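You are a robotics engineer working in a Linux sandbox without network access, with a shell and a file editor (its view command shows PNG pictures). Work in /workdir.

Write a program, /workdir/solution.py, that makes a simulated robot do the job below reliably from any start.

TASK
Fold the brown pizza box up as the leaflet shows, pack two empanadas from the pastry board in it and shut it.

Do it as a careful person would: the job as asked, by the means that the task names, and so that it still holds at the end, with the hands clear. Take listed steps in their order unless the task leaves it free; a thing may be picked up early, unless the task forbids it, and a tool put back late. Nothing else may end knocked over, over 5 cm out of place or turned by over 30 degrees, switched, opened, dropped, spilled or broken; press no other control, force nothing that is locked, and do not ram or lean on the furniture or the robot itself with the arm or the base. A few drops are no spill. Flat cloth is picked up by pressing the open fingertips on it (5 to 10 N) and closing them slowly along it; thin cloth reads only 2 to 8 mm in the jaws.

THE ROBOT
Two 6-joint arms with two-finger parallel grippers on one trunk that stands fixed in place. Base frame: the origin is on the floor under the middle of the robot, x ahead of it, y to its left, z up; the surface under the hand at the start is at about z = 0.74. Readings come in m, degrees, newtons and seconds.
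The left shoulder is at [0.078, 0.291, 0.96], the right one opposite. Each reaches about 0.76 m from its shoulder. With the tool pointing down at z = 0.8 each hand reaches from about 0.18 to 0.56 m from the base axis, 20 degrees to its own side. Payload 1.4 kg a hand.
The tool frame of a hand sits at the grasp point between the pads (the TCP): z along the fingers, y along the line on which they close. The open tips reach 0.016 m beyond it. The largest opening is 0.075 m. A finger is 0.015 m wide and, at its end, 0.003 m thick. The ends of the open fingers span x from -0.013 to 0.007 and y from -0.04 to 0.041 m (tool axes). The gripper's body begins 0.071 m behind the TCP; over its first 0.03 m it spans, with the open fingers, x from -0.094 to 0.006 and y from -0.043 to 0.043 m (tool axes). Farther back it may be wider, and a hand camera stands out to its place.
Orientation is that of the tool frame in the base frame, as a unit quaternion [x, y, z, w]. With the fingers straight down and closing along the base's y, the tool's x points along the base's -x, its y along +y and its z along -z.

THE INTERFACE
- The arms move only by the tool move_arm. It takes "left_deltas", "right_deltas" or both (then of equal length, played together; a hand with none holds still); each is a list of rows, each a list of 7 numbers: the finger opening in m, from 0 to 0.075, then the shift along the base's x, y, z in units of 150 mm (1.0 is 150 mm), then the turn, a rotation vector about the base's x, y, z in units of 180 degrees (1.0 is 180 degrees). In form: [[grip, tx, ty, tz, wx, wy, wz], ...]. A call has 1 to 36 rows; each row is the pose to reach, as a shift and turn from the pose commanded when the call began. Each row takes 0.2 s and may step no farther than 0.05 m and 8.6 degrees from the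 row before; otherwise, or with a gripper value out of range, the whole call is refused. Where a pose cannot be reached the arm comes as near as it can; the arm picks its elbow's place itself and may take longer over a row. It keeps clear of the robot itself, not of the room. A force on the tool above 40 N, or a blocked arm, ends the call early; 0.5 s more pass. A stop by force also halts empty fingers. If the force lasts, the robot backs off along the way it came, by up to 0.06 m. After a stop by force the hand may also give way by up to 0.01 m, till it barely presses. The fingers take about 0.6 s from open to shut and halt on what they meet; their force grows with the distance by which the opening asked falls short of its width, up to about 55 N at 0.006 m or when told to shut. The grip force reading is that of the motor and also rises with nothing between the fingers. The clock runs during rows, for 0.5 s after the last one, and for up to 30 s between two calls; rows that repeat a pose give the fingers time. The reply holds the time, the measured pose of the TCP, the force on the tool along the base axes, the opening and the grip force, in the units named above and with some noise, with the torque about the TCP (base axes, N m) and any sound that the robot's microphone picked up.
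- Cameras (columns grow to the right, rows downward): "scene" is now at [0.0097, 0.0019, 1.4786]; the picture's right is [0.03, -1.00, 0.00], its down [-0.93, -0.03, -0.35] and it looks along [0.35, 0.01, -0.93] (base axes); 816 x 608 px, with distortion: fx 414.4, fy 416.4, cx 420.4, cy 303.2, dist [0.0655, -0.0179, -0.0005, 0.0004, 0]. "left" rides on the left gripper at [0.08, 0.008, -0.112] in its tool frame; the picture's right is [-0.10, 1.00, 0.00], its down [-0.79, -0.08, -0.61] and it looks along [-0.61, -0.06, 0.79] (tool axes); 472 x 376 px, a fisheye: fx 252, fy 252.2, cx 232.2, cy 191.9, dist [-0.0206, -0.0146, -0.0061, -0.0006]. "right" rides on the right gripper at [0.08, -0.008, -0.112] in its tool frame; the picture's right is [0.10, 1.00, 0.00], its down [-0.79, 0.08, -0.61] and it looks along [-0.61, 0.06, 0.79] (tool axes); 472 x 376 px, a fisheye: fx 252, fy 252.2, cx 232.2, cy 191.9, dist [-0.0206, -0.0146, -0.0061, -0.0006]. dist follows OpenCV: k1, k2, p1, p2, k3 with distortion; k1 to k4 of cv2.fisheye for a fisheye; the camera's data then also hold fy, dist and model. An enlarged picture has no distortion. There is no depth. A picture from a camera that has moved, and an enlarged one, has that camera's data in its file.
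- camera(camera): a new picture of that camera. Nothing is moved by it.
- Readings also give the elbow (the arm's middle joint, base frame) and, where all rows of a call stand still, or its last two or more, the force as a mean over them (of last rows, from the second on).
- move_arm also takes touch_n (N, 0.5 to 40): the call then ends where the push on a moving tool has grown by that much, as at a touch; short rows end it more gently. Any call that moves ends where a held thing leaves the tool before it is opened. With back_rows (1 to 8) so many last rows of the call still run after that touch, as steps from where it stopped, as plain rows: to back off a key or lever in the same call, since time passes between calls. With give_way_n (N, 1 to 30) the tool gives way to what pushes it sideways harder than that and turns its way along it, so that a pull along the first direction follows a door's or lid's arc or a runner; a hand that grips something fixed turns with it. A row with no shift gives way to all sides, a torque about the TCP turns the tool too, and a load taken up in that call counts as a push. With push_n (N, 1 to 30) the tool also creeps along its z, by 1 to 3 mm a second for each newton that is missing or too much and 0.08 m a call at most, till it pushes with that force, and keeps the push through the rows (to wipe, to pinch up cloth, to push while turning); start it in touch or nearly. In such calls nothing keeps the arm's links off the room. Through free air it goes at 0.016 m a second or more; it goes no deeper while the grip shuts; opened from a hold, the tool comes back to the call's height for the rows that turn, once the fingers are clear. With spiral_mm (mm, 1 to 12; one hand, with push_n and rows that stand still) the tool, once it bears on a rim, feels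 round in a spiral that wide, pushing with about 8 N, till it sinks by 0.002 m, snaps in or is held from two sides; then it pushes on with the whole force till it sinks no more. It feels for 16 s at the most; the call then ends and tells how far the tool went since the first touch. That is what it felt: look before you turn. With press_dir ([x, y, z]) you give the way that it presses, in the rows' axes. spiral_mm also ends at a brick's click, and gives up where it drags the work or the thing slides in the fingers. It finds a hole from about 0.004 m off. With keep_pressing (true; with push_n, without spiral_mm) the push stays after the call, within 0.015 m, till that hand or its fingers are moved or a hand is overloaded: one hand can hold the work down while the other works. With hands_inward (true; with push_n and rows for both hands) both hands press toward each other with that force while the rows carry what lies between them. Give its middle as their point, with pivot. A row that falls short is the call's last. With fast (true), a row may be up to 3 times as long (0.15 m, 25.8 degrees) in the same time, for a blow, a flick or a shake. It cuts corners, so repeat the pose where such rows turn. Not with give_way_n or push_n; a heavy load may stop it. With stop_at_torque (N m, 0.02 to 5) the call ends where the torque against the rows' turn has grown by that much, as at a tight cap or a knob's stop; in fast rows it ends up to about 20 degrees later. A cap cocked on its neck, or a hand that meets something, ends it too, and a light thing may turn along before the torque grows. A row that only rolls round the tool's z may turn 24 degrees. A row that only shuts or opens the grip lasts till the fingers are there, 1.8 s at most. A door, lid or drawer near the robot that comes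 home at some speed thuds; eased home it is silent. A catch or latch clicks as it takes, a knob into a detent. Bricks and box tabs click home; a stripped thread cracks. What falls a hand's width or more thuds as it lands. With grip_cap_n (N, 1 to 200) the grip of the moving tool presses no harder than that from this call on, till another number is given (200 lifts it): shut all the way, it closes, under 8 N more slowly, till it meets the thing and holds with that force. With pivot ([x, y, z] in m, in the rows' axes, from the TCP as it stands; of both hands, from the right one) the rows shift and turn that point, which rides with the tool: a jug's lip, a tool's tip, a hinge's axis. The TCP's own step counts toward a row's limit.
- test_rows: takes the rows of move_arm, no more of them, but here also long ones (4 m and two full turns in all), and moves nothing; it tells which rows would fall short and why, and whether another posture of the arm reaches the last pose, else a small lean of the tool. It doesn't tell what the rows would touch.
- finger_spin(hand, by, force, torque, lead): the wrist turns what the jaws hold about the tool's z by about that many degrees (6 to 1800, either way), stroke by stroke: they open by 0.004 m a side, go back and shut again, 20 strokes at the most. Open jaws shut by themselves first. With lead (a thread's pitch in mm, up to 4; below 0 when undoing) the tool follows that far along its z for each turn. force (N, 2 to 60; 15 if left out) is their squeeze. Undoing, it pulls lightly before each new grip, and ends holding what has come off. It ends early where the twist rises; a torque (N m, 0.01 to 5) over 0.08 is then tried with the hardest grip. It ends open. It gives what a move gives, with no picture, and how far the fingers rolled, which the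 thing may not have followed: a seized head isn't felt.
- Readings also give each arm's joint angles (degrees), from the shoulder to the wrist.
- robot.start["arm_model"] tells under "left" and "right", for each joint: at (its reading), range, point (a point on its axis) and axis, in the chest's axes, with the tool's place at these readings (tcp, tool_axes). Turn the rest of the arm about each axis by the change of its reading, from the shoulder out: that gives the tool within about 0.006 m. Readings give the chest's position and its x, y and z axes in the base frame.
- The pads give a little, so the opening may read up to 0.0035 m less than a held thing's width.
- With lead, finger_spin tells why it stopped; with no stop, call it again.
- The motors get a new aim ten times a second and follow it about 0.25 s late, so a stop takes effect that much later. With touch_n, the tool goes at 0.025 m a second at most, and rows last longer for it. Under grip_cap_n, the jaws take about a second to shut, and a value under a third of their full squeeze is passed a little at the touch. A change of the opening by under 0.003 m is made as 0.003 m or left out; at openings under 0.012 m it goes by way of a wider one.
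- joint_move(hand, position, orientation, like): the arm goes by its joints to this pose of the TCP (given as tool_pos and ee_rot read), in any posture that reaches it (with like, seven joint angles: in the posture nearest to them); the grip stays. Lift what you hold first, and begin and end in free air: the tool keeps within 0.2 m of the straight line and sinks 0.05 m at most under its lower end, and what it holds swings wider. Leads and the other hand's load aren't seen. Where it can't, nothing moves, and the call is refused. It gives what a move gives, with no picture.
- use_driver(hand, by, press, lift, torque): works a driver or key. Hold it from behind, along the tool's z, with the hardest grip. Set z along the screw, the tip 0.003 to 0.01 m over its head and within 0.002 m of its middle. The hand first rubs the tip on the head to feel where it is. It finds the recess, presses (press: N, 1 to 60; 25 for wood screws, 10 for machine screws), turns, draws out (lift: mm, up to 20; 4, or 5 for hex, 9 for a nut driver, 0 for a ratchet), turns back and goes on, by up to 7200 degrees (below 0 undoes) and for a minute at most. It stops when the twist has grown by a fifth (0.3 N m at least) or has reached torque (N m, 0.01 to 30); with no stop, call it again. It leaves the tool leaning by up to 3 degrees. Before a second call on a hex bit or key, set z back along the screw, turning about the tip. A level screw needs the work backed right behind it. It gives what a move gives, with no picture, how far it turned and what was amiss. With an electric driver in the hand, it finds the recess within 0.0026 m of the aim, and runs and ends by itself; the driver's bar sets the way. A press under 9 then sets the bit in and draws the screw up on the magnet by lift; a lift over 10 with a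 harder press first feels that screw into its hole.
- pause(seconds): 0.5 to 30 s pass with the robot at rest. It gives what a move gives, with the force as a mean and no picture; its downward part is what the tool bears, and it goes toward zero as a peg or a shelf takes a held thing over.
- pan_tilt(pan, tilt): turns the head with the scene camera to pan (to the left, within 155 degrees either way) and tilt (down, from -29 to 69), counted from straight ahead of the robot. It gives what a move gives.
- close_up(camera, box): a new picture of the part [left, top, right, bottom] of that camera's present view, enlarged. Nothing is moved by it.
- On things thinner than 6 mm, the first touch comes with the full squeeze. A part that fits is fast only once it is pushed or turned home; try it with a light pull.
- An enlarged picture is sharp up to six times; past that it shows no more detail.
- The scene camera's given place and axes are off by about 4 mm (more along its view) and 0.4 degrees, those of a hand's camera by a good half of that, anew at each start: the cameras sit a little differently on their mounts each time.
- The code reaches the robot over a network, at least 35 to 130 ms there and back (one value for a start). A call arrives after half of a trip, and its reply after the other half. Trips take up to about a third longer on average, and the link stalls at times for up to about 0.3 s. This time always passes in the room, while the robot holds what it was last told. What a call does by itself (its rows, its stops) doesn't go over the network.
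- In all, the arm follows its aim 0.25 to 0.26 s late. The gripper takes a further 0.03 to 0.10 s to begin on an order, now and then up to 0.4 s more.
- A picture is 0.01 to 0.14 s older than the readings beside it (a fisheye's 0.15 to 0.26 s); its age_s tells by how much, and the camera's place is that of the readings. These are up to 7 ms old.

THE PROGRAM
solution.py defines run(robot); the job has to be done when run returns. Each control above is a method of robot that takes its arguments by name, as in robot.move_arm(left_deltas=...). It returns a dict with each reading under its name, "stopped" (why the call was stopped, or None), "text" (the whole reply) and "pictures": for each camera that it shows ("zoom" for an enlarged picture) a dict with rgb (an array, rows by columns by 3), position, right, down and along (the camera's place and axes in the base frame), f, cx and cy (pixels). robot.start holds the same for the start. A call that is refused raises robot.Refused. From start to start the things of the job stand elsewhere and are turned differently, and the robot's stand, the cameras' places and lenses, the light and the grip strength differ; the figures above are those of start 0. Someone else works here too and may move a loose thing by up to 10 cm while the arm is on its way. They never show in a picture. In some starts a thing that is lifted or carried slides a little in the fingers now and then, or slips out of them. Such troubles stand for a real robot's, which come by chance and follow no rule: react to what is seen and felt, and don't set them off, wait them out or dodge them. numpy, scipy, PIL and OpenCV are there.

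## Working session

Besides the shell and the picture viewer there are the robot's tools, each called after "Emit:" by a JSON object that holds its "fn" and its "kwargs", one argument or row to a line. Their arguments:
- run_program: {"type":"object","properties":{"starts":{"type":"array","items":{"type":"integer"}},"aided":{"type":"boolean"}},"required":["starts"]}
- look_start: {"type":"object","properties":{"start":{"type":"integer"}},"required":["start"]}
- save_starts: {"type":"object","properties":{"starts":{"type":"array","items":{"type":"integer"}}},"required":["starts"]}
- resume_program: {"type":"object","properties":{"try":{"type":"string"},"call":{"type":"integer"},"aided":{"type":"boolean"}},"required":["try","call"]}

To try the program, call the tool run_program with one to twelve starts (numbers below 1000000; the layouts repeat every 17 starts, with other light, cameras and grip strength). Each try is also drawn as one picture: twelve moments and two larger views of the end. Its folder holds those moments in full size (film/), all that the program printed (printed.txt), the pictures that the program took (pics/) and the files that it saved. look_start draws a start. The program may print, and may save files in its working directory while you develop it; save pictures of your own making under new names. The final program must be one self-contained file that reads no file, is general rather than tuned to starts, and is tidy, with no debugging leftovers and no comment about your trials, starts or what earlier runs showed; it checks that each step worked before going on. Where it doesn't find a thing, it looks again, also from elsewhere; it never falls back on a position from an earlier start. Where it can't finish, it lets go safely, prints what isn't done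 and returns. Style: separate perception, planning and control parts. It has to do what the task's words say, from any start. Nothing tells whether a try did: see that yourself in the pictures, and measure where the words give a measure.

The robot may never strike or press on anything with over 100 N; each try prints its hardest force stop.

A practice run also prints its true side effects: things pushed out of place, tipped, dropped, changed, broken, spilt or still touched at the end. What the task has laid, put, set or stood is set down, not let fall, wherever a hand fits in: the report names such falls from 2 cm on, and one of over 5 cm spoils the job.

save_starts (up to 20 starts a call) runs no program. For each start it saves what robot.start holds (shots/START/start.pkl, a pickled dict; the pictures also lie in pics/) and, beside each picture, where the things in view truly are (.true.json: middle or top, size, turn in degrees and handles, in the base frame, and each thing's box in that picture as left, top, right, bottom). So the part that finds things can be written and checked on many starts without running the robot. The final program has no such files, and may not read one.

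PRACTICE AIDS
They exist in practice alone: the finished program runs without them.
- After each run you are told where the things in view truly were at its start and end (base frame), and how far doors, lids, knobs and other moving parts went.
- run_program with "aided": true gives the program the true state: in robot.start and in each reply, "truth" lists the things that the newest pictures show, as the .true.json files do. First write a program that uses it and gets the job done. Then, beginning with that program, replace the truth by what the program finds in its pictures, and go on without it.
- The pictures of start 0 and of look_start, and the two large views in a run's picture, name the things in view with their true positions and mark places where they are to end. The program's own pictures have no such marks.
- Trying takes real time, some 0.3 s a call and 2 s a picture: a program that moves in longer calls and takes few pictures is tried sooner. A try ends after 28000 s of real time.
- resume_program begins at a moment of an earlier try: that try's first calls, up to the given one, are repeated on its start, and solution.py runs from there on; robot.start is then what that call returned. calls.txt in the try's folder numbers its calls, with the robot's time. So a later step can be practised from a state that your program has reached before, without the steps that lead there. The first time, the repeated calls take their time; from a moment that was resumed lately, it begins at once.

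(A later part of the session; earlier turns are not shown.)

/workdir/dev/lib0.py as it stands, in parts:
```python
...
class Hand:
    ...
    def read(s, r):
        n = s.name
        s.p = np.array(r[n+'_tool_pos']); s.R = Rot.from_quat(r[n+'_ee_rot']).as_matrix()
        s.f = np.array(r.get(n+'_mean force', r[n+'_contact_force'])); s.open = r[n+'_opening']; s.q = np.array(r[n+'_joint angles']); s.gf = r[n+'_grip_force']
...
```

```bash
cd /workdir; python3 - <<'E'
import glob,re
for f in sorted(glob.glob('runs/0[6-9]*/log.txt')):
    L=open(f).read().split('\n')
    for i,l in enumerate(L):
        if 'STEP fold the front' in l:
            for j in range(i+1,min(i+40,len(L))):
                if 'STEP' in L[j]: break
                if 'strokes (FirstLift' in L[j]:
                    nxt=next((x for x in L[j:] if 'STEP' in x),'')
                    g=lambda s:(re.search(r'TRUE.*IW=(\d+)',s) or [0,'0'])[1]
                    print(f[5:16],L[j].split('strokes')[1],g(l),'->',g(nxt), re.search(r'box (\[.*?\])',l)[1])
E
```

```text
081_start35  (FirstLift(left, 180, [-0.  0.]),) 0 -> 0 [352.1 149.6  14.7]
081_start35  (FirstLift(right, 180, [-10.   0.]),) 0 -> 3 [354.6 146.8  15. ]
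081_start35  (FirstLift(right, 180, [-10.   0.]),) 3 -> 8 [353.1 142.8  15.7]
081_start36  (FirstLift(right, 180, [-10.   0.]),) 0 -> 6 [401.   90.5  -5. ]
081_start38  (FirstLift(right, 180, [-10.   0.]),) 0 -> 0 [357.   93.2   5.7]
081_start38  (FirstLift(left, 180, [-10.   0.]),) 0 -> 4 [354.8  85.8   6.1]
081_start38  (FirstLift(left, 180, [-10.   0.]),) 4 -> 5 [359.8  87.8   5.9]
081_start39  (FirstLift(left, 180, [-0.  0.]),) 0 -> 0 [428.  120.2  -5.2]
081_start39  (FirstLift(right, 180, [-10.   0.]),) 0 -> 0 [429.5 116.8  -5. ]
081_start39  (FirstLift(left, 180, [-10.   0.]),) 0 -> 4 [424.  111.2  -4.2]
081_start39  (FirstLift(left, 180, [-10.   0.]),) 4 -> 9 [427.8 104.2  -4.8]
081_start41  (FirstLift(left, 180, [-0.  0.]),) 0 -> 3 [387.5 210.   -4.9]
081_start41  (FirstLift(left, 180, [-10.   0.]),) 3 -> 4 [388.8 209.2  -4.8]
081_start41  (FirstLift(left, 180, [ 8. -0.]),) 4 -> 5 [388.2 213.8  -5. ]
081_start44  (FirstLift(left, 180, [-0.  0.]),) 0 -> 0 [341.4 241.7 -15.2]
081_start44  (FirstLift(left, 180, [-0.  0.]),) 0 -> 1 [341.9 243.2 -15. ]
081_start44  (FirstLift(left, 180, [-0.  0.]),) 1 -> 2 [343.7 244.7 -14.9]
081_start44  (FirstLift(left, 180, [-0.  0.]),) 2 -> 3 [343.7 244.7 -14.9]
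081_start44  (FirstLift(left, 180, [-0.  0.]),) 3 -> 5 [343.4 244.2 -14.7]
081_start45  (FirstLift(right, 180, [-0.  0.]),) 0 -> 10 [386.2  94.2   5.7]
081_start50  (FirstLift(left, 180, [-0.  0.]),) 0 -> 2 [377.2 160.5  -4.6]
081_start50  (FirstLift(left, 180, [-10.   0.]),) 2 -> 4 [378.  160.2  -4.2]
081_start50  (FirstLift(left, 180, [ 8. -0.]),) 4 -> 5 [377.5 162.8  -3.9]
084_start51  (FirstLift(left, 180, [-0.  0.]),) 0 -> 0 [313.5 209.5  25.4]
084_start51  (FirstLift(left, 180, [-10.   0.]),) 0 -> 0 [316.2 205.2  25.4]
084_start52  (FirstLift(left, 180, [-0.  0.]),) 0 -> 0 [372.8 176.8  18.5]
084_start52  (FirstLift(left, 180, [-10.   0.]),) 0 -> 2 [373.1 178.8  18.6]
084_start52  (FirstLift(right, 180, [-20.   0.]),) 2 -> 8 [374.3 174.8  18.6]
084_start53  (FirstLift(right, 180, [-0.  0.]),) 0 -> 4 [397.8  62.5  -4.6]
084_start54  (FirstLift(left, 180, [-0.  0.]),) 0 -> 1 [372.5 155.2  -4.5]
084_start55  (FirstLift(right, 180, [-0.  0.]),) 0 -> 5 [356.3  38.7  15.5]
084_start56  (FirstLift(right, 180, [-10.   0.]),) 0 -> 0 [429.   94.7  -4.8]
084_start56  (FirstLift(right, 180, [-10.   0.]),) 0 -> 7 [427.7  88.7  -5. ]
084_start57  (FirstLift(left, 180, [-0.  0.]),) 0 -> 0 [431.7 147.3   5.1]
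084_start57  (FirstLift(left, 180, [-10.   0.]),) 0 -> 2 [432.9 150.5   5.1]
084_start58  (FirstLift(left, 180, [-0.  0.]),) 0 -> 3 [383.2 211.5   5. ]
084_start59  (FirstLift(left, 180, [-0.  0.]),) 0 -> 4 [438.  210.2 -15.2]
084_start59  (FirstLift(left, 180, [-0.  0.]),) 4 -> 10 [437.8 205.2 -15.8]
084_start60  (FirstLift(left, 180, [-20.   0.]),) 0 -> 5 [403.  212.   15.1]
084_start60  (FirstLift(left, 180, [-20.   0.]),) 5 -> 6 [404.5 205.8  15.2]
084_start60  (FirstLift(left, 180, [-0.  0.]),) 6 -> 7 [385.9 155.9 -13.7]
091_start51  (FirstLift(left, 180, [-0.  0.]),) 0 -> 0 [316.5 203.8  25.8]
091_start51  (FirstLift(left, 180, [-10.   0.]),) 0 -> 6 [319.8 198.2  26. ]
096_start61  (FirstLift(left, 180, [-0.  0.]),) 0 -> 0 [325.5 179.5 -15.1]
096_start61  (FirstLift(left, 180, [ 8. -0.]),) 0 -> 4 [325.8 177.5 -15.1]
096_start62  (FirstLift(left, 180, [-0.  0.]),) 0 -> 0 [359.7 155.   15.9]
096_start62  (FirstLift(right, 180, [-10.   0.]),) 0 -> 6 [360.7 151.5  16. ]
096_start64  (FirstLift(left, 180, [-0.  0.]),) 0 -> 0 [385.2 182.2  -4.9]
096_start64  (FirstLift(left, 180, [-10.   0.]),) 0 -> 0 [385.5 180.8  -4.8]
096_start65  (FirstLift(left, 180, [-0.  0.]),) 0 -> 2 [431.2 179.8   5.9]
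096_start65  (FirstLift(left, 180, [-10.   0.]),) 2 -> 3 [432.2 175.8   5.8]
096_start65  (FirstLift(right, 180, [-20.   0.]),) 3 -> 7 [431.4 153.9   5.6]
096_start65  (FirstLift(right, 180, [-20.   0.]),) 7 -> 14 [430.4 154.9   5.4]
096_start65  (FirstLift(right, 180, [-20.   0.]),) 14 -> 16 [430.5 155.2   5.7]
096_start66  (FirstLift(left, 180, [-0.  0.]),) 0 -> 0 [384.5 183.   -3.9]
096_start66  (FirstLift(left, 180, [ 8. -0.]),) 0 -> 0 [384.8 180.5  -3.7]
096_start66  (FirstLift(right, 180, [-10.   0.]),) 0 -> 7 [385.2 128.1 -14. ]
096_start67  (FirstLift(left, 180, [-0.  0.]),) 0 -> 0 [360.2 180.5   5.2]
096_start67  (FirstLift(right, 180, [-10.   0.]),) 0 -> 0 [360.4 176.5   5.4]
096_start67  (FirstLift(left, 180, [-10.   0.]),) 0 -> 0 [360.9 172.8   5.4]
096_start67  (FirstLift(left, 180, [ 8. -0.]),) 0 -> 0 [360.7 171.8   5.4]
096_start68  (FirstLift(right, 180, [-20.   0.]),) 0 -> 5 [293.8 182.8  35.2]
```

```bash
cd /workdir; for s in 67 64; do awk '/STEP fold the front/{p=1} /STEP bend the lid/{p=0} p' runs/096_start$s/log.txt | grep -v GLANCE | sed 's/fold the front wall over and click its tabs in//; s/[FN][BF]E=[0-9]* //g' | cut -c1-170 | awk '/strokes \(FrontWall/{n++} n>0{k++} k<9'; echo; done
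```

```text
437 607s STEP  box [360.2 180.5   5.2] FS=87 NS=85 TRUE FS=87 NS=84 |352,175,5
437 607s strokes (FirstLift(left, 180, [-0.  0.]),)
442 613s    FirstLift l tip [  -1.3 -134.7    5.7] goal [   0 -137    8] F [0 0 0] R7 o75  |352,175,5
448 618s    FirstLift l tip [   1.3 -140.6    2.5] goal [   0 -143    1] F [  0   0 -12] R18 o63  |352,170,5
450 626s    FirstLift l tip [   4.1 -143.1    5.2] goal [   0 -141    2] F [  0   0 -24] R21 o63 IW=1 WT=1 |352,170,5
452 628s    FirstLift l tip [   5.2 -138.3   16.3] goal [   0 -139   16] F [  0   0 -21] R17 o47 WT=0 |352,171,5
454 631s    FirstLift l tip [  -1.3 -148.5   67.6] goal [   0 -149   70] F [0 0 0] R8 o75 |352,171,5
459 637s LOOK [360.4 176.5   5.4] W:1/? WT:0/? IW:2/? err[8.4 5.5 0.4]
459 637s STEP  box [360.4 176.5   5.4] FS=87 NS=85 WT=0 TRUE FS=87 NS=84 WT=0 |352,171,5
459 637s strokes (FirstLift(right, 180, [-10.   0.]),)
464 644s    FirstLift r tip [   1.2 -134.4    5.8] goal [   0 -137    8] F [0 0 0] R4 o75  |352,171,5
470 649s    FirstLift r tip [   1.3 -138.2    2.8] goal [   0 -143    1] F [  0   0 -12] R12 o63  |353,167,5
472 657s    FirstLift r tip [  -0.7 -136.5   -0.2] goal [   0 -138    2] F [  0   0 -27] R30 o63  |353,167,5
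472 657s SETBACK  the right hand cannot reach
477 664s LOOK [360.9 172.8   5.4] W:1/? WT:0/? IW:0/? err[7.9 5.8 0.4]
478 664s empanadas [(([ 419.5, -129.5]), (754.0), 126), (([ 340.5, -180.5]), (754.0), 114)] TRUE [(([ 333., -188.,  769.]), 117), (([ 410., -136.,  769.]), 129)]
478 664s STEP  box [360.9 172.8   5.4] FS=87 NS=85 WT=1 TRUE FS=86 NS=84 WT=1 |353,167,5
478 664s strokes (FirstLift(left, 180, [-10.   0.]),)
483 671s    FirstLift l tip [  -0.5 -137.4    8.8] goal [   0 -137    9] F [0 0 0] R7 o75  |353,167,5
485 673s    FirstLift l tip [   1.5 -141.1    3.3] goal [   0 -143    1] F [  0   0 -12] R16 o64  |353,163,5
487 681s    FirstLift l tip [   4.2 -144.     5.9] goal [   0 -141    2] F [  0   0 -26] R23 o60 IW=1 WT=2 |353,162,5
489 683s    FirstLift l tip [   3.3 -143.    16.3] goal [   0 -140   15] F [  0   0 -23] R13 o45 IW=15 WT=15 |353,164,6
491 686s    FirstLift l tip [  -1.2 -150.8   68.1] goal [   0 -152   70] F [0 0 0] R5 o75 |353,166,6
496 692s LOOK [360.7 171.8   5.4] W:2/? WT:0/? IW:0/? err[ 7.7  5.8 -0.6]
496 692s STEP  box [360.7 171.8   5.4] FS=87 NS=85 TRUE FS=86 NS=84 |353,166,6
496 692s strokes (FirstLift(left, 180, [ 8. -0.]),)
501 699s    FirstLift l tip [ -13.9 -138.8    9.3] goal [ -15 -137    8] F [0 0 0] R6 o75  |353,166,6
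507 704s    FirstLift l tip [ -14.8 -142.3    3.6] goal [ -15 -143    1] F [  0   0 -12] R18 o64  |353,163,6
509 711s    FirstLift l tip [ -12.4 -146.8    5.7] goal [ -15 -142    2] F [  0   0 -24] R22 o57 WT=1 |353,160,6
511 714s    FirstLift l tip [ -11.2 -146.1   16.5] goal [ -15 -143   15] F [  0   0 -21] R17 o44 IW=-1 |353,160,6
513 717s    FirstLift l tip [ -16.4 -155.7   68.2] goal [ -15 -156   70] F [0 0 0] R10 o75  |354,159,6
518 723s LOOK [361.4 165.    5.6] W:2/? WT:0/? IW:0/? err[ 7.4  6.  -0.4]
518 723s STEP  box [361.4 165.    5.6] FS=87 IW=-1 NS=85 WT=1 TRUE FS=86 IW=-1 NS=84 WT=1 |354,159,6
518 723s strokes (FrontWall(right, 180, [-25.   0.]), Hold(left, 135, [ 0. 25.]))
523 729s    Hold l tip [ 1.4 95.5  4. ] goal [ 0 95  3] F [  0   0 -22] R24 o0  |354,159,6
528 735s    FrontWall r tip [   2.  -180.7    9.3] goal [   0 -183    9] F [0 0 0] R3 o0 roll-0  |354,159,6
532 739s    FrontWall r tip [  -3.3 -168.9    0.5] goal [   0 -172    0] F [0 5 0] R11 o0 roll0  |354,159,6
534 741s    FrontWall r tip [  -2.7 -164.8   31.2] goal [   0 -158   35] F [ 0  4 -1] R7 o0 roll1 BW=3 W=6 IW=3 WT=6 |354,159,6 tilt3.0
536 743s    FrontWall r tip [  -3.8 -153.8   56. ] goal [   0 -135   61] F [ 0  3 -1] R14 o0 roll4 BW=4 W=14 IW=10 WT=14 |354,159,6 tilt4.0
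538 744s    FrontWall r tip [  5.9 -79.4  80.3] goal [  0 -83  79] F [ 0  2 -1] R11 o0 roll-0 W=82 IW=7 WT=11 |354,159,6
540 746s    FrontWall r tip [  5.7 -66.1  82. ] goal [  0 -68  81] F [ 0  3 -1] R14 o0 roll-0 BW=1 W=91 WT=12 |354,159,6 tilt1.0

423 519s STEP  box [385.2 182.2  -4.9] FS=82 NS=82 TRUE FS=82 NS=82 WT=1 |380,179,-5
423 519s strokes (FirstLift(left, 180, [-0.  0.]),)
428 525s    FirstLift l tip [   0.4 -137.9    8.7] goal [   0 -137    8] F [0 0 0] R2 o75  |380,179,-5
430 528s    FirstLift l tip [   2.5 -141.6    3.2] goal [   0 -143    1] F [  0   0 -12] R18 o64  |380,175,-5
432 536s    FirstLift l tip [   5.4 -143.3    5.7] goal [   0 -142    2] F [  0   0 -24] R22 o60 IW=1 WT=2 |380,174,-5
434 539s    FirstLift l tip [   7.  -129.8   10.5] goal [   0 -139   16] F [  0   0 -21] R15 o18 IW=-1 WT=2 |381,178,-5
436 542s    FirstLift l tip [   2.7 -153.3   72.4] goal [   0 -151   70] F [0 0 0] R4 o75  |381,177,-5
439 546s LOOK [385.5 180.8  -4.8] W:1/? WT:0/? IW:2/? err[4.5 3.8 0.2]
439 546s STEP  box [385.5 180.8  -4.8] FS=82 IW=-1 NS=82 WT=2 TRUE FS=82 IW=-1 NS=82 WT=2 |381,177,-5
439 546s strokes (FirstLift(left, 180, [-10.   0.]),)
444 552s    FirstLift l tip [   0.5 -138.7    9.1] goal [   0 -137    8] F [0 0 0] R8 o75  |381,177,-5
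450 556s    FirstLift l tip [  -1.  -139.5    3.7] goal [   0 -143    1] F [  0   0 -12] R17 o64  |381,173,-5
452 564s    FirstLift l tip [   0.9 -140.9    5.7] goal [   0 -140    2] F [  0   0 -25] R23 o62 WT=3 |381,173,-5
454 566s    FirstLift l tip [   0.  -137.5   16. ] goal [   0 -136   16] F [  0   0 -22] R18 o46 |381,178,-5
456 569s    FirstLift l tip [  -0.1 -147.1   69.5] goal [   0 -147   70] F [0 0 0] R4 o75  |381,178,-5
459 573s LOOK [385.8 181.5  -4.6] W:0/? WT:4/? IW:0/? err[4.8 3.5 0.4]
459 573s STEP  box [385.8 181.5  -4.6] FS=82 IW=-1 NS=82 WT=3 TRUE FS=82 IW=-1 NS=82 WT=3 |381,178,-5
460 573s LOOK [386.1 181.5  -4.6]  err[5.1 3.5 0.4]
461 573s empanadas [(([ 376.5, -178.5]), (754.0), 300), (([ 462.5, -138. ]), (754.0), 290)] TRUE [(([ 456., -146.,  769.]), 107), (([ 372., -183.,  769.]), 119)]
461 573s relocation (Tow(left, 90, [-7.8  0. ]),) [385. 150.   5.] spare 1 serves 4 of 11
466 582s    Tow l tip [-83.7   0.6  24.8] goal [-85   0  24] F [0 0 0] R4 o30  |381,178,-5
468 586s    Tow l tip [-83.3   0.4  24.3] goal [-85   0  24] F [0 0 0] R3 o3  |382,178,-4
470 588s    Tow l tip [-81.4 -41.6  26.5] goal [-82 -43  24] F [0 0 0] R6 o3  |380,150,5 tilt1.0
472 591s    Tow l tip [-82.5 -42.9  83.1] goal [-82 -43  85] F [0 0 0] R5 o30  |380,150,5
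475 595s LOOK [384.5 154.    4.9]  err[ 4.5  4.  -0.1]
476 595s empanadas [(([ 376. , -177.5]), (754.0), 302), (([ 462.5, -138. ]), (754.0), 290)] TRUE [(([ 456., -146.,  769.]), 107), (([ 372., -183.,  769.]), 119)]
476 595s strokes (FrontWall(right, 180, [-25.   0.]), Hold(left, 180, [ 0. 10.]))
481 600s    Hold l tip [ 0.8 94.3  3.1] goal [ 0 95  3] F [  0   0 -22] R28 o0  |380,150,5
486 606s    FrontWall r tip [   0.2 -181.1    9.4] goal [   0 -183    9] F [0 0 0] R4 o0 roll-0  |380,150,5
490 609s    FrontWall r tip [   0.1 -169.6    1.2] goal [   0 -172    0] F [0 5 0] R12 o0 roll0  |380,150,5
492 611s    FrontWall r tip [   1.  -163.6   32.6] goal [   0 -158   35] F [ 0  4 -1] R7 o0 roll1 BW=2 W=7 IW=5 WT=10 |380,150,5 tilt2.0
494 612s    FrontWall r tip [   0.4 -150.4   58.5] goal [   0 -135   61] F [ 0  3 -1] R13 o0 roll3 BW=4 W=16 IW=11 WT=17 |380,150,5 tilt4.0
496 614s    FrontWall r tip [  6.9 -80.3  79.7] goal [  0 -83  79] F [ 0  2 -1] R11 o0 roll0 W=81 IW=7 WT=13 |380,150,5
498 616s    FrontWall r tip [  7.4 -63.8  83.7] goal [  0 -68  81] F [ 0  3 -1] R13 o0 roll-0 BW=2 W=91 |380,150,5 tilt2.0
```

```bash
cd /workdir; cat src/d_control.py
```

```text
# ---------------------------------------------------------------------------------------
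# Control: soft arms that follow aims
# ---------------------------------------------------------------------------------------

SHUT = -1.0         # as an opening: squeeze
NO_WRENCH = np.zeros(6)
NO_CAP = 200
LASTING_FORCE = 30      # if it reads more for a while, the robot may ease off by itself


@dataclass
class Aim:
    """A pose for a hand, the force and torque it is to exert there, and the rows it may take."""

    tcp: np.ndarray
    axes: np.ndarray
    opening: float = 0.0
    wrench: np.ndarray = field(default_factory=NO_WRENCH.copy)
    rows: int = 0           # 0: as many as the distance needs
    box: Box = None         # the box's state at that moment, where it differs from the stroke's start


def easing(rows):
    """Shares of a way, one for each row, that end gently."""
    return np.r_[np.arange(1, rows), rows - np.array([0.45, 0.12, 0])] / rows


class Arm:
    """Knows where a hand really is, and commands beyond an aim by what the joints will lag.

    `goal` is the wanted (joint angles, opening, wrench); `sense` is the way each joint last turned.
    """

    STIFFNESS = 1000.0 * np.array([80, 80, 80, 10, 10, 10])     # N mm for each radian
    FRICTION = np.radians([0.42, 0, 0, 0.6, 0.9, 0.95])
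    FRICTION_BY_LOAD = np.radians([0, 0.17, 0.19, 0.5, 0.5, 0])
    SAG = np.radians([0, 0.1, 0.15, 0.1, 0, 0])
    FLEX = np.radians([0.055, 0.055, 0.055, 0.13, 0.13, 0.13])  # for each N m
    PLAY = np.radians([0.2, 0.22, 0.17, 0.2, 0.2, 0.5])
    PLAY_TORQUE = np.array([0.5, 0.7, 0.7, 0.2, 0.2, 0.1])

    def __init__(self, hand, start):
        self.hand = hand
        self.motor_chain = Chain(start, hand)       # as the robot reads itself
        self.chain = copy.copy(self.motor_chain)    # as calibrated
        self.offsets, self.mount = np.zeros(6), np.zeros(6)
        self.sense, self.learned_friction = np.zeros(6), np.zeros((2, 6))
        self.read(start)
        self.accept_pose(min(self.opening, WIDEST))

    def read(self, reply):
        self.read_tcp = 1000 * np.array(reply[self.hand + "_tool_pos"])
        self.read_axes = Rotation.from_quat(reply[self.hand + "_ee_rot"]).as_matrix()
        self.read_joints = self.motor_chain.joints(self.read_tcp, self.read_axes)
        self.opening = 1000 * reply[self.hand + "_opening"]
        self.force = norm(reply[self.hand + "_contact_force"])

    def accept_pose(self, opening):
        """After a stop the robot counts its commands from the pose that it reads."""
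        self.commanded = (self.read_tcp, self.read_axes, opening)
        q = self.read_joints + self.offsets
        self.goal = (q + self.give(q, NO_WRENCH), opening, NO_WRENCH)

    def give(self, q, wrench):
        """How far flex and the gears' play take the joints beyond what their motors read."""
        linkage = self.chain.linkage(q)
        torques = 1.05 * linkage.loads() - linkage.torques(wrench) / 1000
        return self.FLEX * torques + self.PLAY * np.tanh(torques / self.PLAY_TORQUE - 1.5 * self.sense)

    @property
    def joints(self):
        q = self.read_joints + self.offsets
        return q + self.give(q, self.goal[2])

    @property
    def pose(self):
        return self.chain.linkage(self.joints)

    @property
    def aim(self):
        linkage = self.chain.linkage(self.goal[0])
        return Aim(linkage.tcp, linkage.axes, *self.goal[1:])

    @property
    def shape(self):
        return Shape(self.pose, self.opening)

    def slack(self, q):
        """How many degrees the joints are from their limits; the nearly straight elbow counts for less."""
        room = (self.chain.limits + self.offsets[:, None] - q[:, None]) * (-1, 1)
        room[2, 0] /= 3.5
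        return np.degrees(room.min())

    def allows(self, q, margin):
        return self.slack(q) > margin

    def headroom(self, wanted):
        """How much of that height the hand can rise straight up from its aim."""
        aim = self.aim
        while wanted > 0 and not self.allows(self.chain.joints(aim.tcp + wanted * Z, aim.axes), 2):
            wanted -= 5
        return max(wanted, 0)

    def pushing(self, q, wrench):
        """The joint angles to command so that the hand, held back at q, exerts the wrench."""
        return q + self.chain.linkage(q).torques(wrench) / self.STIFFNESS if wrench.any() else q

    def shapes(self, q, opening, wrench=NO_WRENCH):
        """The arm as it really is, and as the robot takes it to be when it checks a command against itself."""
        return (Shape(self.chain.linkage(q), opening),
                Shape(self.motor_chain.linkage(self.pushing(q, wrench) - self.offsets), opening))

    def camera_motion(self):
        """The rigid motion from where the robot reads the hand's camera to where it really is."""
        pose = self.pose
        rotation = pose.axes @ from_rotvec(self.mount[3:]) @ self.read_axes.T
        return rotation, pose.tcp + pose.axes @ self.mount[:3] - rotation @ self.read_tcp

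    def calibrate(self, sightings, touches):
        """Fits the joints' offsets, the arm's foot and the camera's mount; False if the data disagree.

        A sighting is (joint angles, TCP, axes) as the camera tells them; a touch is (joint angles, height).
        """
        spread = np.r_[[0.04] * 6, [2.5] * 3, [0.004] * 3, 6, 6, 3]

        def misfits(x):
            found = []
            for q, tcp, axes in sightings:
                pose = self.motor_chain.linkage(q + x[:6])
                found += [tcp - pose.tcp - pose.axes @ x[6:9] - x[12:],
                          170 * to_rotvec(axes @ (pose.axes @ from_rotvec(x[9:12])).T)]
            for q, height in touches:
                pose = self.motor_chain.linkage(q + x[:6])
                found.append([2 * (height - (pose.tcp + pose.axes @ TIP)[2] - x[14])])
            return np.concatenate(found)

        x = least_squares(lambda x: np.r_[misfits(x), 0.7 * x / spread], np.zeros(15), x_scale=spread,
                          loss="soft_l1", f_scale=2).x
        errors = np.linalg.norm(misfits(x)[:6 * len(sightings)].reshape(-1, 6), axis=1)
        note(self.hand, "offsets", np.degrees(x[:6]), "mount", x[6:9], "foot", x[12:], "misfits", errors, misfits(x)[6 * len(sightings):] / 2)
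        if errors.max() > 9:
            del sightings[errors.argmax()]
            return len(sightings) >= 4 and self.calibrate(sightings, touches)
        self.goal = (self.goal[0] + x[:6] - self.offsets, *self.goal[1:])
        self.offsets, self.mount, self.chain.base = x[:6], x[6:12], self.motor_chain.base + x[12:]
        return True

    def path(self, aims, speed, spin):
        """Goals for each row along straight lines through the aims."""
        goals, a, margin = [], self.aim, min(1.5, self.slack(self.goal[0]) - 0.3)
        for b in aims:
            rotation = to_rotvec(b.axes @ a.axes.T)
            length, angle = norm(b.tcp - a.tcp), np.degrees(norm(rotation))
            rows = b.rows or max(1, int(np.ceil(5 * max(length / speed, angle / spin) - 1e-6)))
            gentle = b is aims[-1] and not b.rows and max(length / 8, angle / 1.7) > rows
            for t in easing(rows) if gentle else np.arange(1, rows + 1) / rows:
                q = self.chain.joints(a.tcp + t * (b.tcp - a.tcp), from_rotvec(t * rotation) @ a.axes)
                if not self.allows(q, margin):
                    raise NoWay(f"the {self.hand} hand cannot reach")
                opening = b.opening if SHUT in (a.opening, b.opening) else a.opening + t * (b.opening - a.opening)
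                goals.append((q, opening, a.wrench + t * (b.wrench - a.wrench)))
            a = b
        return goals

    def command(self, goal):
        """Makes this the goal; returns the (TCP, axes, opening) to ask of the robot for it."""
        q, opening, wrench = goal
        self.sense = np.clip(self.sense + (q - self.goal[0]) / np.radians(0.05), -1, 1)
        self.goal = goal
        friction = (self.FRICTION + self.FRICTION_BY_LOAD * np.abs(self.chain.linkage(q).loads())
                    + np.where(self.sense > 0, *self.learned_friction))
        asked = self.motor_chain.linkage(self.pushing(q, wrench) - self.offsets - self.give(q, wrench) - self.SAG
                                         + friction * self.sense)
        return asked.tcp, asked.axes, float(np.clip(opening, 0, WIDEST))

    def learn(self):
        """Corrects the friction terms by what the free hand falls short; False if it is on its aim."""
        pose, aim = self.pose, self.aim
        if norm(pose.tcp - aim.tcp) < 1.2 and norm(to_rotvec(pose.axes @ aim.axes.T)) < 0.012:
            return False
        for j, error in enumerate(self.goal[0] - self.joints):
            least = np.radians((0.08, 0.08, 0.1, 0.15, 0.15, 0.3)[j])
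            if abs(error) > least:
                if abs(self.sense[j]) == 1:
                    terms = self.learned_friction[int(self.sense[j] < 0)]
                    terms[j] = np.clip(terms[j] + 0.8 * error * self.sense[j], -0.012, 0.02)
                if error * self.sense[j] > 0 or abs(error) > 2 * least:
                    self.sense[j] = np.sign(error)
        return True


class Bot:
    """Both arms, and the line to the robot."""

    def __init__(self, robot):
        self.robot = robot
        self.arms = {hand: Arm(hand, robot.start) for hand in HANDS}
        self.clicks = 0
        self.astray = set()     # the hands whose command is only roughly known

    def call(self, name, **arguments):
        try:
            reply = getattr(self.robot, name)(**arguments)
        except self.robot.Refused as refusal:
            raise NoWay(f"{name} was refused: {refusal}") from refusal
        if "left_tool_pos" in reply:
            for arm in self.arms.values():
                arm.read(reply)
        self.clicks += sum(line.count("click") for line in reply["text"].splitlines() if line.startswith("heard"))
        return reply

    def move(self, aims, speed=150, spin=25, cap=None):
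        """Takes each hand through its aims. False if something slipped from the fingers on the way."""
        return self.play({hand: self.arms[hand].path(aims[hand], speed, spin) for hand in aims}, cap)

    def play(self, paths, cap=None):
        before = {hand: (arm.goal, arm.sense) for hand, arm in self.arms.items()}
        commands = self._commands(paths)
        for first in range(0, len(next(iter(commands.values()))), 36):
            batch = {hand: poses[first:first + 36] for hand, poses in commands.items()}
            arguments = {f"{hand}_deltas": self._rows(hand, poses) for hand, poses in batch.items()}
            try:
                verdict = self.call("test_rows", **arguments)["text"]
                if "short" in verdict:
                    raise NoWay(verdict)
                reply = self.call("move_arm", **arguments, **({"grip_cap_n": cap} if cap else {}))
            except NoWay:
                for hand in paths:
                    arm = self.arms[hand]
                    arm.goal, arm.sense = before[hand] if first == 0 else ((arm.joints, *arm.goal[1:]), arm.sense)
                raise
            if reply["stopped"] or "short" in reply["text"]:
                return self._stopped(reply["stopped"], paths)
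            for hand, poses in batch.items():
                self.arms[hand].commanded = poses[-1]
        self._check_presses(paths)
        return True

    def settle(self, hand, rounds=3):
        arm = self.arms[hand]
        for _ in range(rounds):
            if arm.learn():
                self.play({hand: [arm.goal] * 2})

    def pin_down(self, hand):
        """Gives a hand in free air its command outright, if that is in doubt."""
        arm = self.arms[hand]
        tcp, axes, _ = arm.commanded
        if hand in self.astray or norm(arm.pose.tcp - arm.aim.tcp) > 18:
            note("PIN", hand, arm.pose.tcp - arm.aim.tcp)
            with suppress(NoWay):
                self.call("joint_move", hand=hand, position=(tcp / 1000).tolist(),
                          orientation=Rotation.from_matrix(axes).as_quat().tolist())
                self.astray.discard(hand)

    def _commands(self, paths):
        """The poses to ask for, as many for each hand, in steps that the robot accepts."""
        commands = {hand: [self.arms[hand].commanded] for hand in paths}
        for row in range(max(map(len, paths.values()))):
            steps = {hand: (commands[hand][-1], self.arms[hand].command(path[min(row, len(path) - 1)]))
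                     for hand, path in paths.items()}
            turns = {hand: to_rotvec(b[1] @ a[1].T) for hand, (a, b) in steps.items()}
            parts = 1 + int(max(max(norm(b[0] - a[0]) / 48, np.degrees(norm(turns[hand])) / 8.3)
                                for hand, (a, b) in steps.items()))
            for hand, (a, b) in steps.items():
                commands[hand] += [(a[0] + t * (b[0] - a[0]), from_rotvec(t * turns[hand]) @ a[1], b[2])
                                   for t in np.arange(1, parts + 1) / parts]
        return {hand: poses[1:] for hand, poses in commands.items()}

    def _rows(self, hand, poses):
        tcp, axes, _ = self.arms[hand].commanded
        return [[opening / 1000, *((p - tcp) / 150).tolist(), *(to_rotvec(r @ axes.T) / np.pi).tolist()]
                for p, r, opening in poses]

    def _check_presses(self, hands):
        hard = [hand for hand in hands if self.arms[hand].force > LASTING_FORCE + 1]
        if hard:
            note("hard", [self.arms[hand].force for hand in hard])
            self.call("pause", seconds=0.5)
            eased = [hand for hand in hard if self.arms[hand].force < LASTING_FORCE / 2]
            if eased:
                self._stopped(None, eased)

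    def _stopped(self, reason, paths):
        """A stop makes both hands' commands their measured poses; a row that falls short, only its own."""
        note("STOP", reason)
        pressing = {hand: [arm.goal] * 3 for hand, arm in self.arms.items()
                    if hand not in paths and arm.goal[2].any()}
        for hand in HANDS if reason else paths:
            self.arms[hand].accept_pose(np.clip(self.arms[hand].opening, 0, WIDEST))
            self.astray.add(hand)
        if "held thing" not in (reason or ""):
            raise Setback(reason or "an arm did not follow")
        if pressing:
            self.play(pressing)
        return False
```

```bash
cd /workdir; grep -h "calib" runs/096*/log.txt | cut -c1-200 | head -12; awk '/STEP bend the lid/{p=1} p' runs/096_start62/log.txt | grep -v GLANCE | sed 's/[FN][BF]E=[0-9]* //g; s/[FN]S=[0-9]* //g; s/ W=[0-9]*//g; s/IW=[0-9]* //g; s/WT=[0-9]* //g' | grep "STEP\|SETB\|strokes\|LOOK" | cut -c1-190 | head -70
```

```text
58 85s SETBACK calibrate an arm left hand would fall short: row 8, 9 (row 8: the arm would meet the robot's body; short by 0.006 m and 2.0 degrees; no clear posture reaches the last pose from here; it
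88 108s SETBACK calibrate an arm left hand would fall short: row 8, 9 (row 8: the arm would meet the robot's body; short by 0.005 m and 2.0 degrees; no clear posture reaches the last pose from here; i
118 131s SETBACK calibrate an arm left hand would fall short: row 8, 9 (row 8: the arm would meet the robot's body; short by 0.006 m and 2.0 degrees; no clear posture reaches the last pose from here; 
142 150s SETBACK calibrate an arm left hand would fall short: row 8, 9 (row 8: the arm would meet the robot's body; short by 0.006 m and 2.0 degrees; no clear posture reaches the last pose from here; 
554 722s STEP bend the lid's far wing up box [360.7 150.5  16. ] TRUE |368,147,16
554 722s strokes (FirstLift(left, 90, [0. 0.]),)
576 752s LOOK [361.1 149.7  16.3] FW:16/18 err[-6.9  3.7  0.3]
576 752s STEP bend the lid's far wing up box [361.1 149.7  16.3] FW=18 TRUE FW=18 |368,146,16
576 752s strokes (Curl(left, 90, [0. 0.]),)
600 784s LOOK [361.6 149.2  16.4] FW:22/26 err[-7.4  3.2  0.4]
600 784s STEP bend the lid's far wing up box [361.6 149.2  16.4] FW=26 TRUE FW=26 |369,146,16
600 784s strokes (Curl(left, 90, [0. 0.]),)
630 821s LOOK [330.2 139.8  19.2] FW:44/35! err[-6.8  3.8  0.2]
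630 821s STEP bend the lid's far wing up box [330.2 139.8  19.2] FW=35 TRUE FW=35 |337,136,19
630 821s strokes (Curl(left, 90, [0. 0.]),)
658 859s LOOK [326.2 137.   22. ] FW:94/92 err[-7.8  4.   0. ]
658 859s STEP bend the lid's near wing up box [326.2 137.   22. ] FW=92 TRUE FW=92 |334,133,22
659 859s LOOK [326.2 137.   22.2]  err[-7.8  4.   0.2]
674 880s LOOK [382.9  92.9   4.2]  err[-7.1  3.9  0.2]
675 880s strokes (FirstLift(left, 90, [0. 0.]),)
695 908s LOOK [382.9  92.4   4.2] NW:23/21 err[-7.1  4.4  0.2]
695 908s STEP bend the lid's near wing up box [382.9  92.4   4.2] FW=92 NW=21 TRUE FW=92 NW=21 |390,88,4
695 908s strokes (Curl(left, 90, [0. 0.]),)
713 935s LOOK [381.1  91.9   4.5] NW:37/35 err[-6.9  3.9  0.5]
713 935s STEP bend the lid's near wing up box [381.1  91.9   4.5] FW=92 NW=35 TRUE FW=92 NW=35 |388,88,4
713 935s strokes (Curl(left, 90, [0. 0.]),)
741 973s LOOK [384.3  89.2   1.4] NW:93/92 err[-6.7  4.2  0.4]
741 973s STEP bend the lid's flap up box [384.3  89.2   1.4] FW=92 NW=92 TRUE FW=92 NW=92 |391,85,1
741 973s strokes (FirstLift(left, 180, [-0.  0.]),)
761 999s LOOK [384.8  85.4   1.3] FL:18/19 err[-7.2  3.4  0.3]
761 999s STEP bend the lid's flap up box [384.8  85.4   1.3] FW=92 FL=19 NW=92 TRUE FW=92 FL=19 NW=92 |392,82,1
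761 999s strokes (Curl(left, 180, [-0.  0.]),)
783 1025s LOOK [384.8  86.4   1.3] FL:32/33 err[-7.2  3.4  0.3]
783 1025s STEP bend the lid's flap up box [384.8  86.4   1.3] FW=92 FL=33 NW=92 TRUE FW=92 FL=33 NW=92 |392,83,1
783 1025s strokes (Curl(left, 180, [-0.  0.]),)
807 1053s LOOK [385.2  88.2   1.3] FL:49/50 err[-6.8  4.2  0.3]
807 1053s STEP crease the back wall box [385.2  88.2   1.3] FW=92 FL=50 NW=92 TRUE FW=92 FL=50 NW=92 |392,84,1
807 1053s strokes (RaiseLid(left, 90, [-8.  0.]), Hold(right, 180, [  0. -25.]))
838 1094s LOOK [384.9  88.2   1.3] BW:26/31 L:4/-0 err[-6.1  4.2  0.3]
838 1094s STEP pack two empanadas box [384.9  88.2   1.3] BW=31 FW=92 FL=50 NW=92 TRUE BW=31 FW=92 FL=50 NW=81 |391,84,1
838 1094s strokes (Fetch(right, 226, [-16.7 -17.3]),)
873 1130s LOOK [384.8  88.2   1.6]  err[-6.2  4.2  0.6]
874 1130s STEP pack two empanadas box [384.8  88.2   1.6] BW=31 FW=92 FL=50 NW=92 TRUE BW=31 FW=92 FL=50 NW=81 |391,84,1
874 1130s strokes (Fetch(right, 236, [-13.4 -19.9]),)
909 1165s LOOK [384.8  88.2   1.6]  err[-6.2  4.2  0.6]
910 1165s STEP shut the lid box [384.8  88.2   1.6] BW=31 FW=92 FL=50 NW=92 TRUE BW=31 FW=92 FL=50 NW=81 |391,84,1
910 1165s strokes (LidPush(left, 180, [ 0. 32.]), Tuck(right, 180, [  0. -15.]))
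928 1187s SETBACK shut the lid a wing is caught on a side
937 1201s LOOK [385.5  83.2   0.9] BW:34/44! L:32/20! err[-6.5  4.2 -0.1]
938 1201s STEP shut the lid box [385.5  83.2   0.9] BW=44 FW=92 FL=87 L=20 NW=92 TRUE BW=44 FW=92 FL=50 L=20 NW=75 |392,79,1
938 1201s strokes (LidPush(left, 180, [ 0. 24.]), Tuck(right, 180, [  0. -21.]))
956 1223s SETBACK shut the lid a wing is caught on a side
965 1237s LOOK [384.9  78.7   2. ] BW:47/44 L:18/21 err[-7.1  3.7  1. ]
966 1237s STEP shut the lid box [384.9  78.7   2. ] BW=44 FW=92 FL=87 L=21 NW=92 TRUE BW=44 FW=92 FL=50 L=21 NW=74 |392,75,1
966 1237s strokes (LidPush(left, 180, [ 0. 40.]), Tuck(right, 180, [-12. -15.]))
984 1259s SETBACK shut the lid a wing is caught on a side
993 1273s LOOK [388.6  71.7   1.5] BW:39/41 L:22/20 err[-7.4  4.7  0.5]
994 1273s STEP shut the lid box [388.6  71.7   1.5] BW=41 FW=92 FL=87 L=20 NW=92 TRUE BW=41 FW=92 FL=49 L=20 NW=74 |396,67,1
994 1273s strokes (LidPush(left, 150, [ 0. 32.]), Tuck(right, 180, [-12. -21.]))
1012 1294s SETBACK shut the lid a wing is caught on a side
1021 1308s LOOK [392.9  67.9  -0.9] BW:45/44 L:21/22 err[-7.1  3.9  0.1]
1022 1308s STEP shut the lid box [392.9  67.9  -0.9] BW=44 FW=92 FL=87 L=22 NW=92 TRUE BW=44 FW=92 FL=49 L=22 NW=73 |400,64,-1
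1022 1308s strokes (LidPush(left, 210, [ 0. 32.]), Tuck(right, 180, [  0. -15.]))
1040 1330s SETBACK shut the lid a wing is caught on a side
1049 1344s LOOK [392.3  61.9   0. ] BW:36/43! L:28/21! err[-6.7  3.9  0. ]
1050 1344s STEP shut the lid box [392.3  61.9   0. ] BW=43 FW=92 FL=87 L=21 NW=92 TRUE BW=43 FW=92 FL=49 L=21 NW=73 |399,58,0
1050 1344s strokes (LidPush(left, 180, [-12.  32.]), Tuck(right, 180, [-24. -15.]))
1068 1366s SETBACK shut the lid a wing is caught on a side
1077 1379s LOOK [397.8  55.9  -0.2] BW:42/42 L:22/21 err[-7.2  3.9  0.8]
```

```bash
cd /workdir; python3 - <<'E'
import glob,re
for f in sorted(glob.glob('runs/0[5-9]*/log.txt')):
    L=open(f).read().split('\n')
    for i,l in enumerate(L):
        if 'strokes (RaiseLid' in l:
            prev=next(x for x in L[i::-1] if 'STEP' in x); nxt=next((x for x in L[i:] if 'STEP' in x),'')
            g=lambda s,k:(re.search(r'TRUE.* '+k+r'=(\d+)',s) or [0,'?'])[1]
            caught=sum('wing is caught' in x for x in L[i:])
            print(f[5:16],l.split('strokes')[1].split(', Hold')[0],'NW',g(prev,'NW'),'->',g(nxt,'NW'),'FW',g(prev,'FW'),'->',g(nxt,'FW'),'BW',g(nxt,'BW'), re.search(r'box (\[.*?\])',prev)[1],caught)
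E
awk '/STEP crease/{p=1} /STEP pack/{p=0} p' runs/096_start62/log.txt | sed 's/[FN][BF]E=[0-9]* //g; s/[FN]S=[0-9]* //g; s/ W=[0-9]*//g; s/IW=[0-9]* //g; s/WT=[0-9]* //g' | cut -c1-190;  awk '/STEP shut/{p++} p==1' runs/096_start62/log.txt | sed 's/[FN][BF]E=[0-9]* //g; s/ W=[0-9]*//g; s/IW=[0-9]* //g; s/WT=[0-9]* //g' | cut -c1-190
```

```text
076_start41  (RaiseLid(left, 90, [-8.  0.]) NW 50 -> 50 FW 52 -> 52 BW 30 [388.9 111.2  -3.8] 0
081_start35  (RaiseLid(left, 90, [-8.  0.]) NW 54 -> 54 FW 64 -> 64 BW 31 [386.8  74.1   5.7] 0
081_start36  (RaiseLid(left, 90, [-8.  0.]) NW 56 -> 56 FW 47 -> 47 BW 27 [394.3  72.6  -3.9] 0
081_start38  (RaiseLid(left, 90, [-8.  0.]) NW 50 -> 50 FW 55 -> 55 BW 28 [377.   74.7   5.9] 0
081_start39  (RaiseLid(left, 90, [-8.  0.]) NW 52 -> 52 FW 52 -> 52 BW 30 [434.5  82.8  -3.3] 0
081_start44  (RaiseLid(left, 90, [-8.  0.]) NW 60 -> 60 FW 52 -> 52 BW 28 [365.4  77.2  -4.7] 0
081_start45  (RaiseLid(left, 90, [-8.  0.]) NW 49 -> 49 FW 50 -> 50 BW 27 [376.8  78.9   6.5] 0
081_start50  (RaiseLid(left, 90, [-8.  0.]) NW 52 -> 52 FW 48 -> 48 BW 30 [366.7 117.6  -2.6] 0
082_start50  (RaiseLid(left, 90, [0. 0.]) NW 91 -> 90 FW 91 -> 91 BW 35 [367.1 154.2  -1.9] 0
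084_start51  (RaiseLid(left, 90, [-8.  0.]) NW 89 -> 89 FW 87 -> 87 BW ? [382.8 113.1   6.4] 0
084_start51  (RaiseLid(left, 90, [0. 0.]) NW 89 -> 89 FW 87 -> 87 BW 3 [382.8 113.1   6.4] 0
084_start52  (RaiseLid(left, 90, [0. 0.]) NW 91 -> 89 FW 91 -> 91 BW 34 [384.3  90.7   2.7] 0
084_start53  (RaiseLid(left, 90, [0. 0.]) NW 92 -> 90 FW 92 -> 92 BW 34 [392.8  61.2  -3.2] 0
084_start54  (RaiseLid(left, 90, [0. 0.]) NW 91 -> 90 FW 92 -> 92 BW 34 [385.4  91.8   3.3] 0
084_start55  (RaiseLid(left, 90, [0. 0.]) NW 92 -> 89 FW 90 -> 90 BW 34 [388.9  89.5   0.7] 0
084_start56  (RaiseLid(left, 90, [0. 0.]) NW 91 -> 90 FW 91 -> 91 BW 35 [443.7  89.2  -8.1] 0
084_start57  (RaiseLid(left, 90, [0. 0.]) NW 94 -> 90 FW 92 -> 92 BW 35 [439.9  92.9  -5.9] 0
084_start58  (RaiseLid(left, 90, [0. 0.]) NW 90 -> 89 FW 90 -> 90 BW 35 [402.8  91.   -7.3] 0
084_start59  (RaiseLid(left, 90, [0. 0.]) NW 91 -> 90 FW 92 -> 92 BW 34 [431.3  81.8 -16.5] 0
084_start60  (RaiseLid(left, 90, [0. 0.]) NW 92 -> 90 FW 92 -> 92 BW 35 [380.5 150.6 -13.8] 0
096_start61  (RaiseLid(left, 90, [0. 0.]) NW 91 -> 90 FW 90 -> 90 BW 34 [388.5  92.9  -8.5] 0
096_start62  (RaiseLid(left, 90, [-8.  0.]) NW 92 -> 81 FW 92 -> 92 BW 31 [385.2  88.2   1.3] 6
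096_start64  (RaiseLid(left, 90, [0. 0.]) NW 92 -> 90 FW 91 -> 91 BW 34 [395.5  92.8  -6.7] 0
096_start66  (RaiseLid(left, 90, [0. 0.]) NW 91 -> 90 FW 92 -> 92 BW 35 [379.4 122.5 -13.3] 0
096_start67  (RaiseLid(left, 90, [-8.  0.]) NW 91 -> 84 FW 92 -> 92 BW 31 [398.4  90.    3.4] 0
096_start68  (RaiseLid(left, 90, [-8.  0.]) NW 92 -> 84 FW 92 -> 92 BW 32 [388.   89.8   2.4] 0
807 1053s STEP crease the back wall box [385.2  88.2   1.3] FW=92 FL=50 NW=92 TRUE FW=92 FL=50 NW=92 |392,84,1
807 1053s strokes (RaiseLid(left, 90, [-8.  0.]), Hold(right, 180, [  0. -25.]))
810 1057s GLANCE RIGHT [385.2  87.4   1.4]  err[-6.8  3.4  0.4]
812 1060s    Hold r tip [ -1.9 -15.8   3.4] goal [  0 -15   3] F [  0   0 -15] R18 o0  |392,84,1
815 1064s GLANCE LEFT [384.7  90.7   1.2]  err[-7.3  6.7  0.2]
817 1066s    RaiseLid l tip [-79.8 222.8  13.2] goal [-77 222  14] F [0 0 0] R4 o36  |392,84,1
819 1068s    RaiseLid l tip [-76.9 222.9  14.7] goal [-77 222  16] F [0 0 0] R1 o3 NW=83 |392,84,1
821 1071s    RaiseLid l tip [-76.7 185.7  90.2] goal [-77 185  93] F [0 0 1] R9 o4 BW=30 L=4 |392,84,1
823 1074s    RaiseLid l tip [-79.  109.5 135. ] goal [-77 106 138] F [0 0 1] R9 o5 BW=65 L=1 NW=82 |392,84,1
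825 1076s    RaiseLid l tip [-77.4  45.  136.9] goal [-77  39 136] F [ 0 -1  1] R7 o6 BW=84 L=6 NW=85 |392,84,1
827 1078s    RaiseLid l tip [-81.5 145.9 121.9] goal [-77 145 125] F [0 0 0] R6 o4 BW=48 L=3 NW=81 |392,84,1
829 1080s    RaiseLid l tip [-81.4 146.4 122.9] goal [-77 145 125] F [0 0 0] R6 o36 BW=31 |392,84,1
831 1082s    RaiseLid l tip [-75.6 142.1 203.7] goal [-77 145 205] F [0 0 0] R4 o36  |392,84,1
838 1094s LOOK [384.9  88.2   1.3] BW:26/31 L:4/-0 err[-6.1  4.2  0.3]
910 1165s STEP shut the lid box [384.8  88.2   1.6] BW=31 FS=90 FW=92 FL=50 NS=90 NW=92 TRUE BW=31 FS=90 FW=92 FL=50 NS=90 NW=81 |391,84,1
910 1165s strokes (LidPush(left, 180, [ 0. 32.]), Tuck(right, 180, [  0. -15.]))
913 1170s GLANCE RIGHT [384.8  88.5   2.6]  err[-6.2  4.5  1.6]
915 1171s    Tuck r tip [  2.2 -82.   34.2] goal [  0 -82  32] F [0 0 0] R9 o0  |391,84,1
918 1174s GLANCE LEFT [381.8  88.5   1.6]  err[-9.2  4.5  0.6]
920 1176s    LidPush l tip [ -2.7 246.2  71.2] goal [  0 246  72] F [0 0 0] R2 o0  |391,84,1
922 1181s    LidPush l tip [ -3.1   7.2 132.8] goal [  0   4 136] F [ 0 -1 -1] R5 o0 BW=91 L=38 |391,84,1
924 1183s    LidPush l tip [ -4.9  -7.9 122.6] goal [  0 -23 106] F [ 0 -1 -1] R19 o0 L=44 NS=88 NW=76 |390,81,3
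926 1185s    LidPush l tip [ -4.7  -8.3 122.4] goal [  0 -23 106] F [ 0 -1 -3] R21 o0 NW=75 |390,80,3
928 1187s    LidPush l tip [ -4.5  -8.2 122.3] goal [  0 -23 106] F [ 0 -1 -5] R22 o0 BW=91 |390,80,3
928 1187s SETBACK shut the lid a wing is caught on a side
937 1201s LOOK [385.5  83.2   0.9] BW:34/44! L:32/20! err[-6.5  4.2 -0.1]
938 1201s empanadas [(([416.5,  89.1]), (743.0), 82), (([351.,  86.]), (743.0), 92)] TRUE [(([421.,  82., 758.]), 85), (([356.,  80., 758.]), 93)]
```

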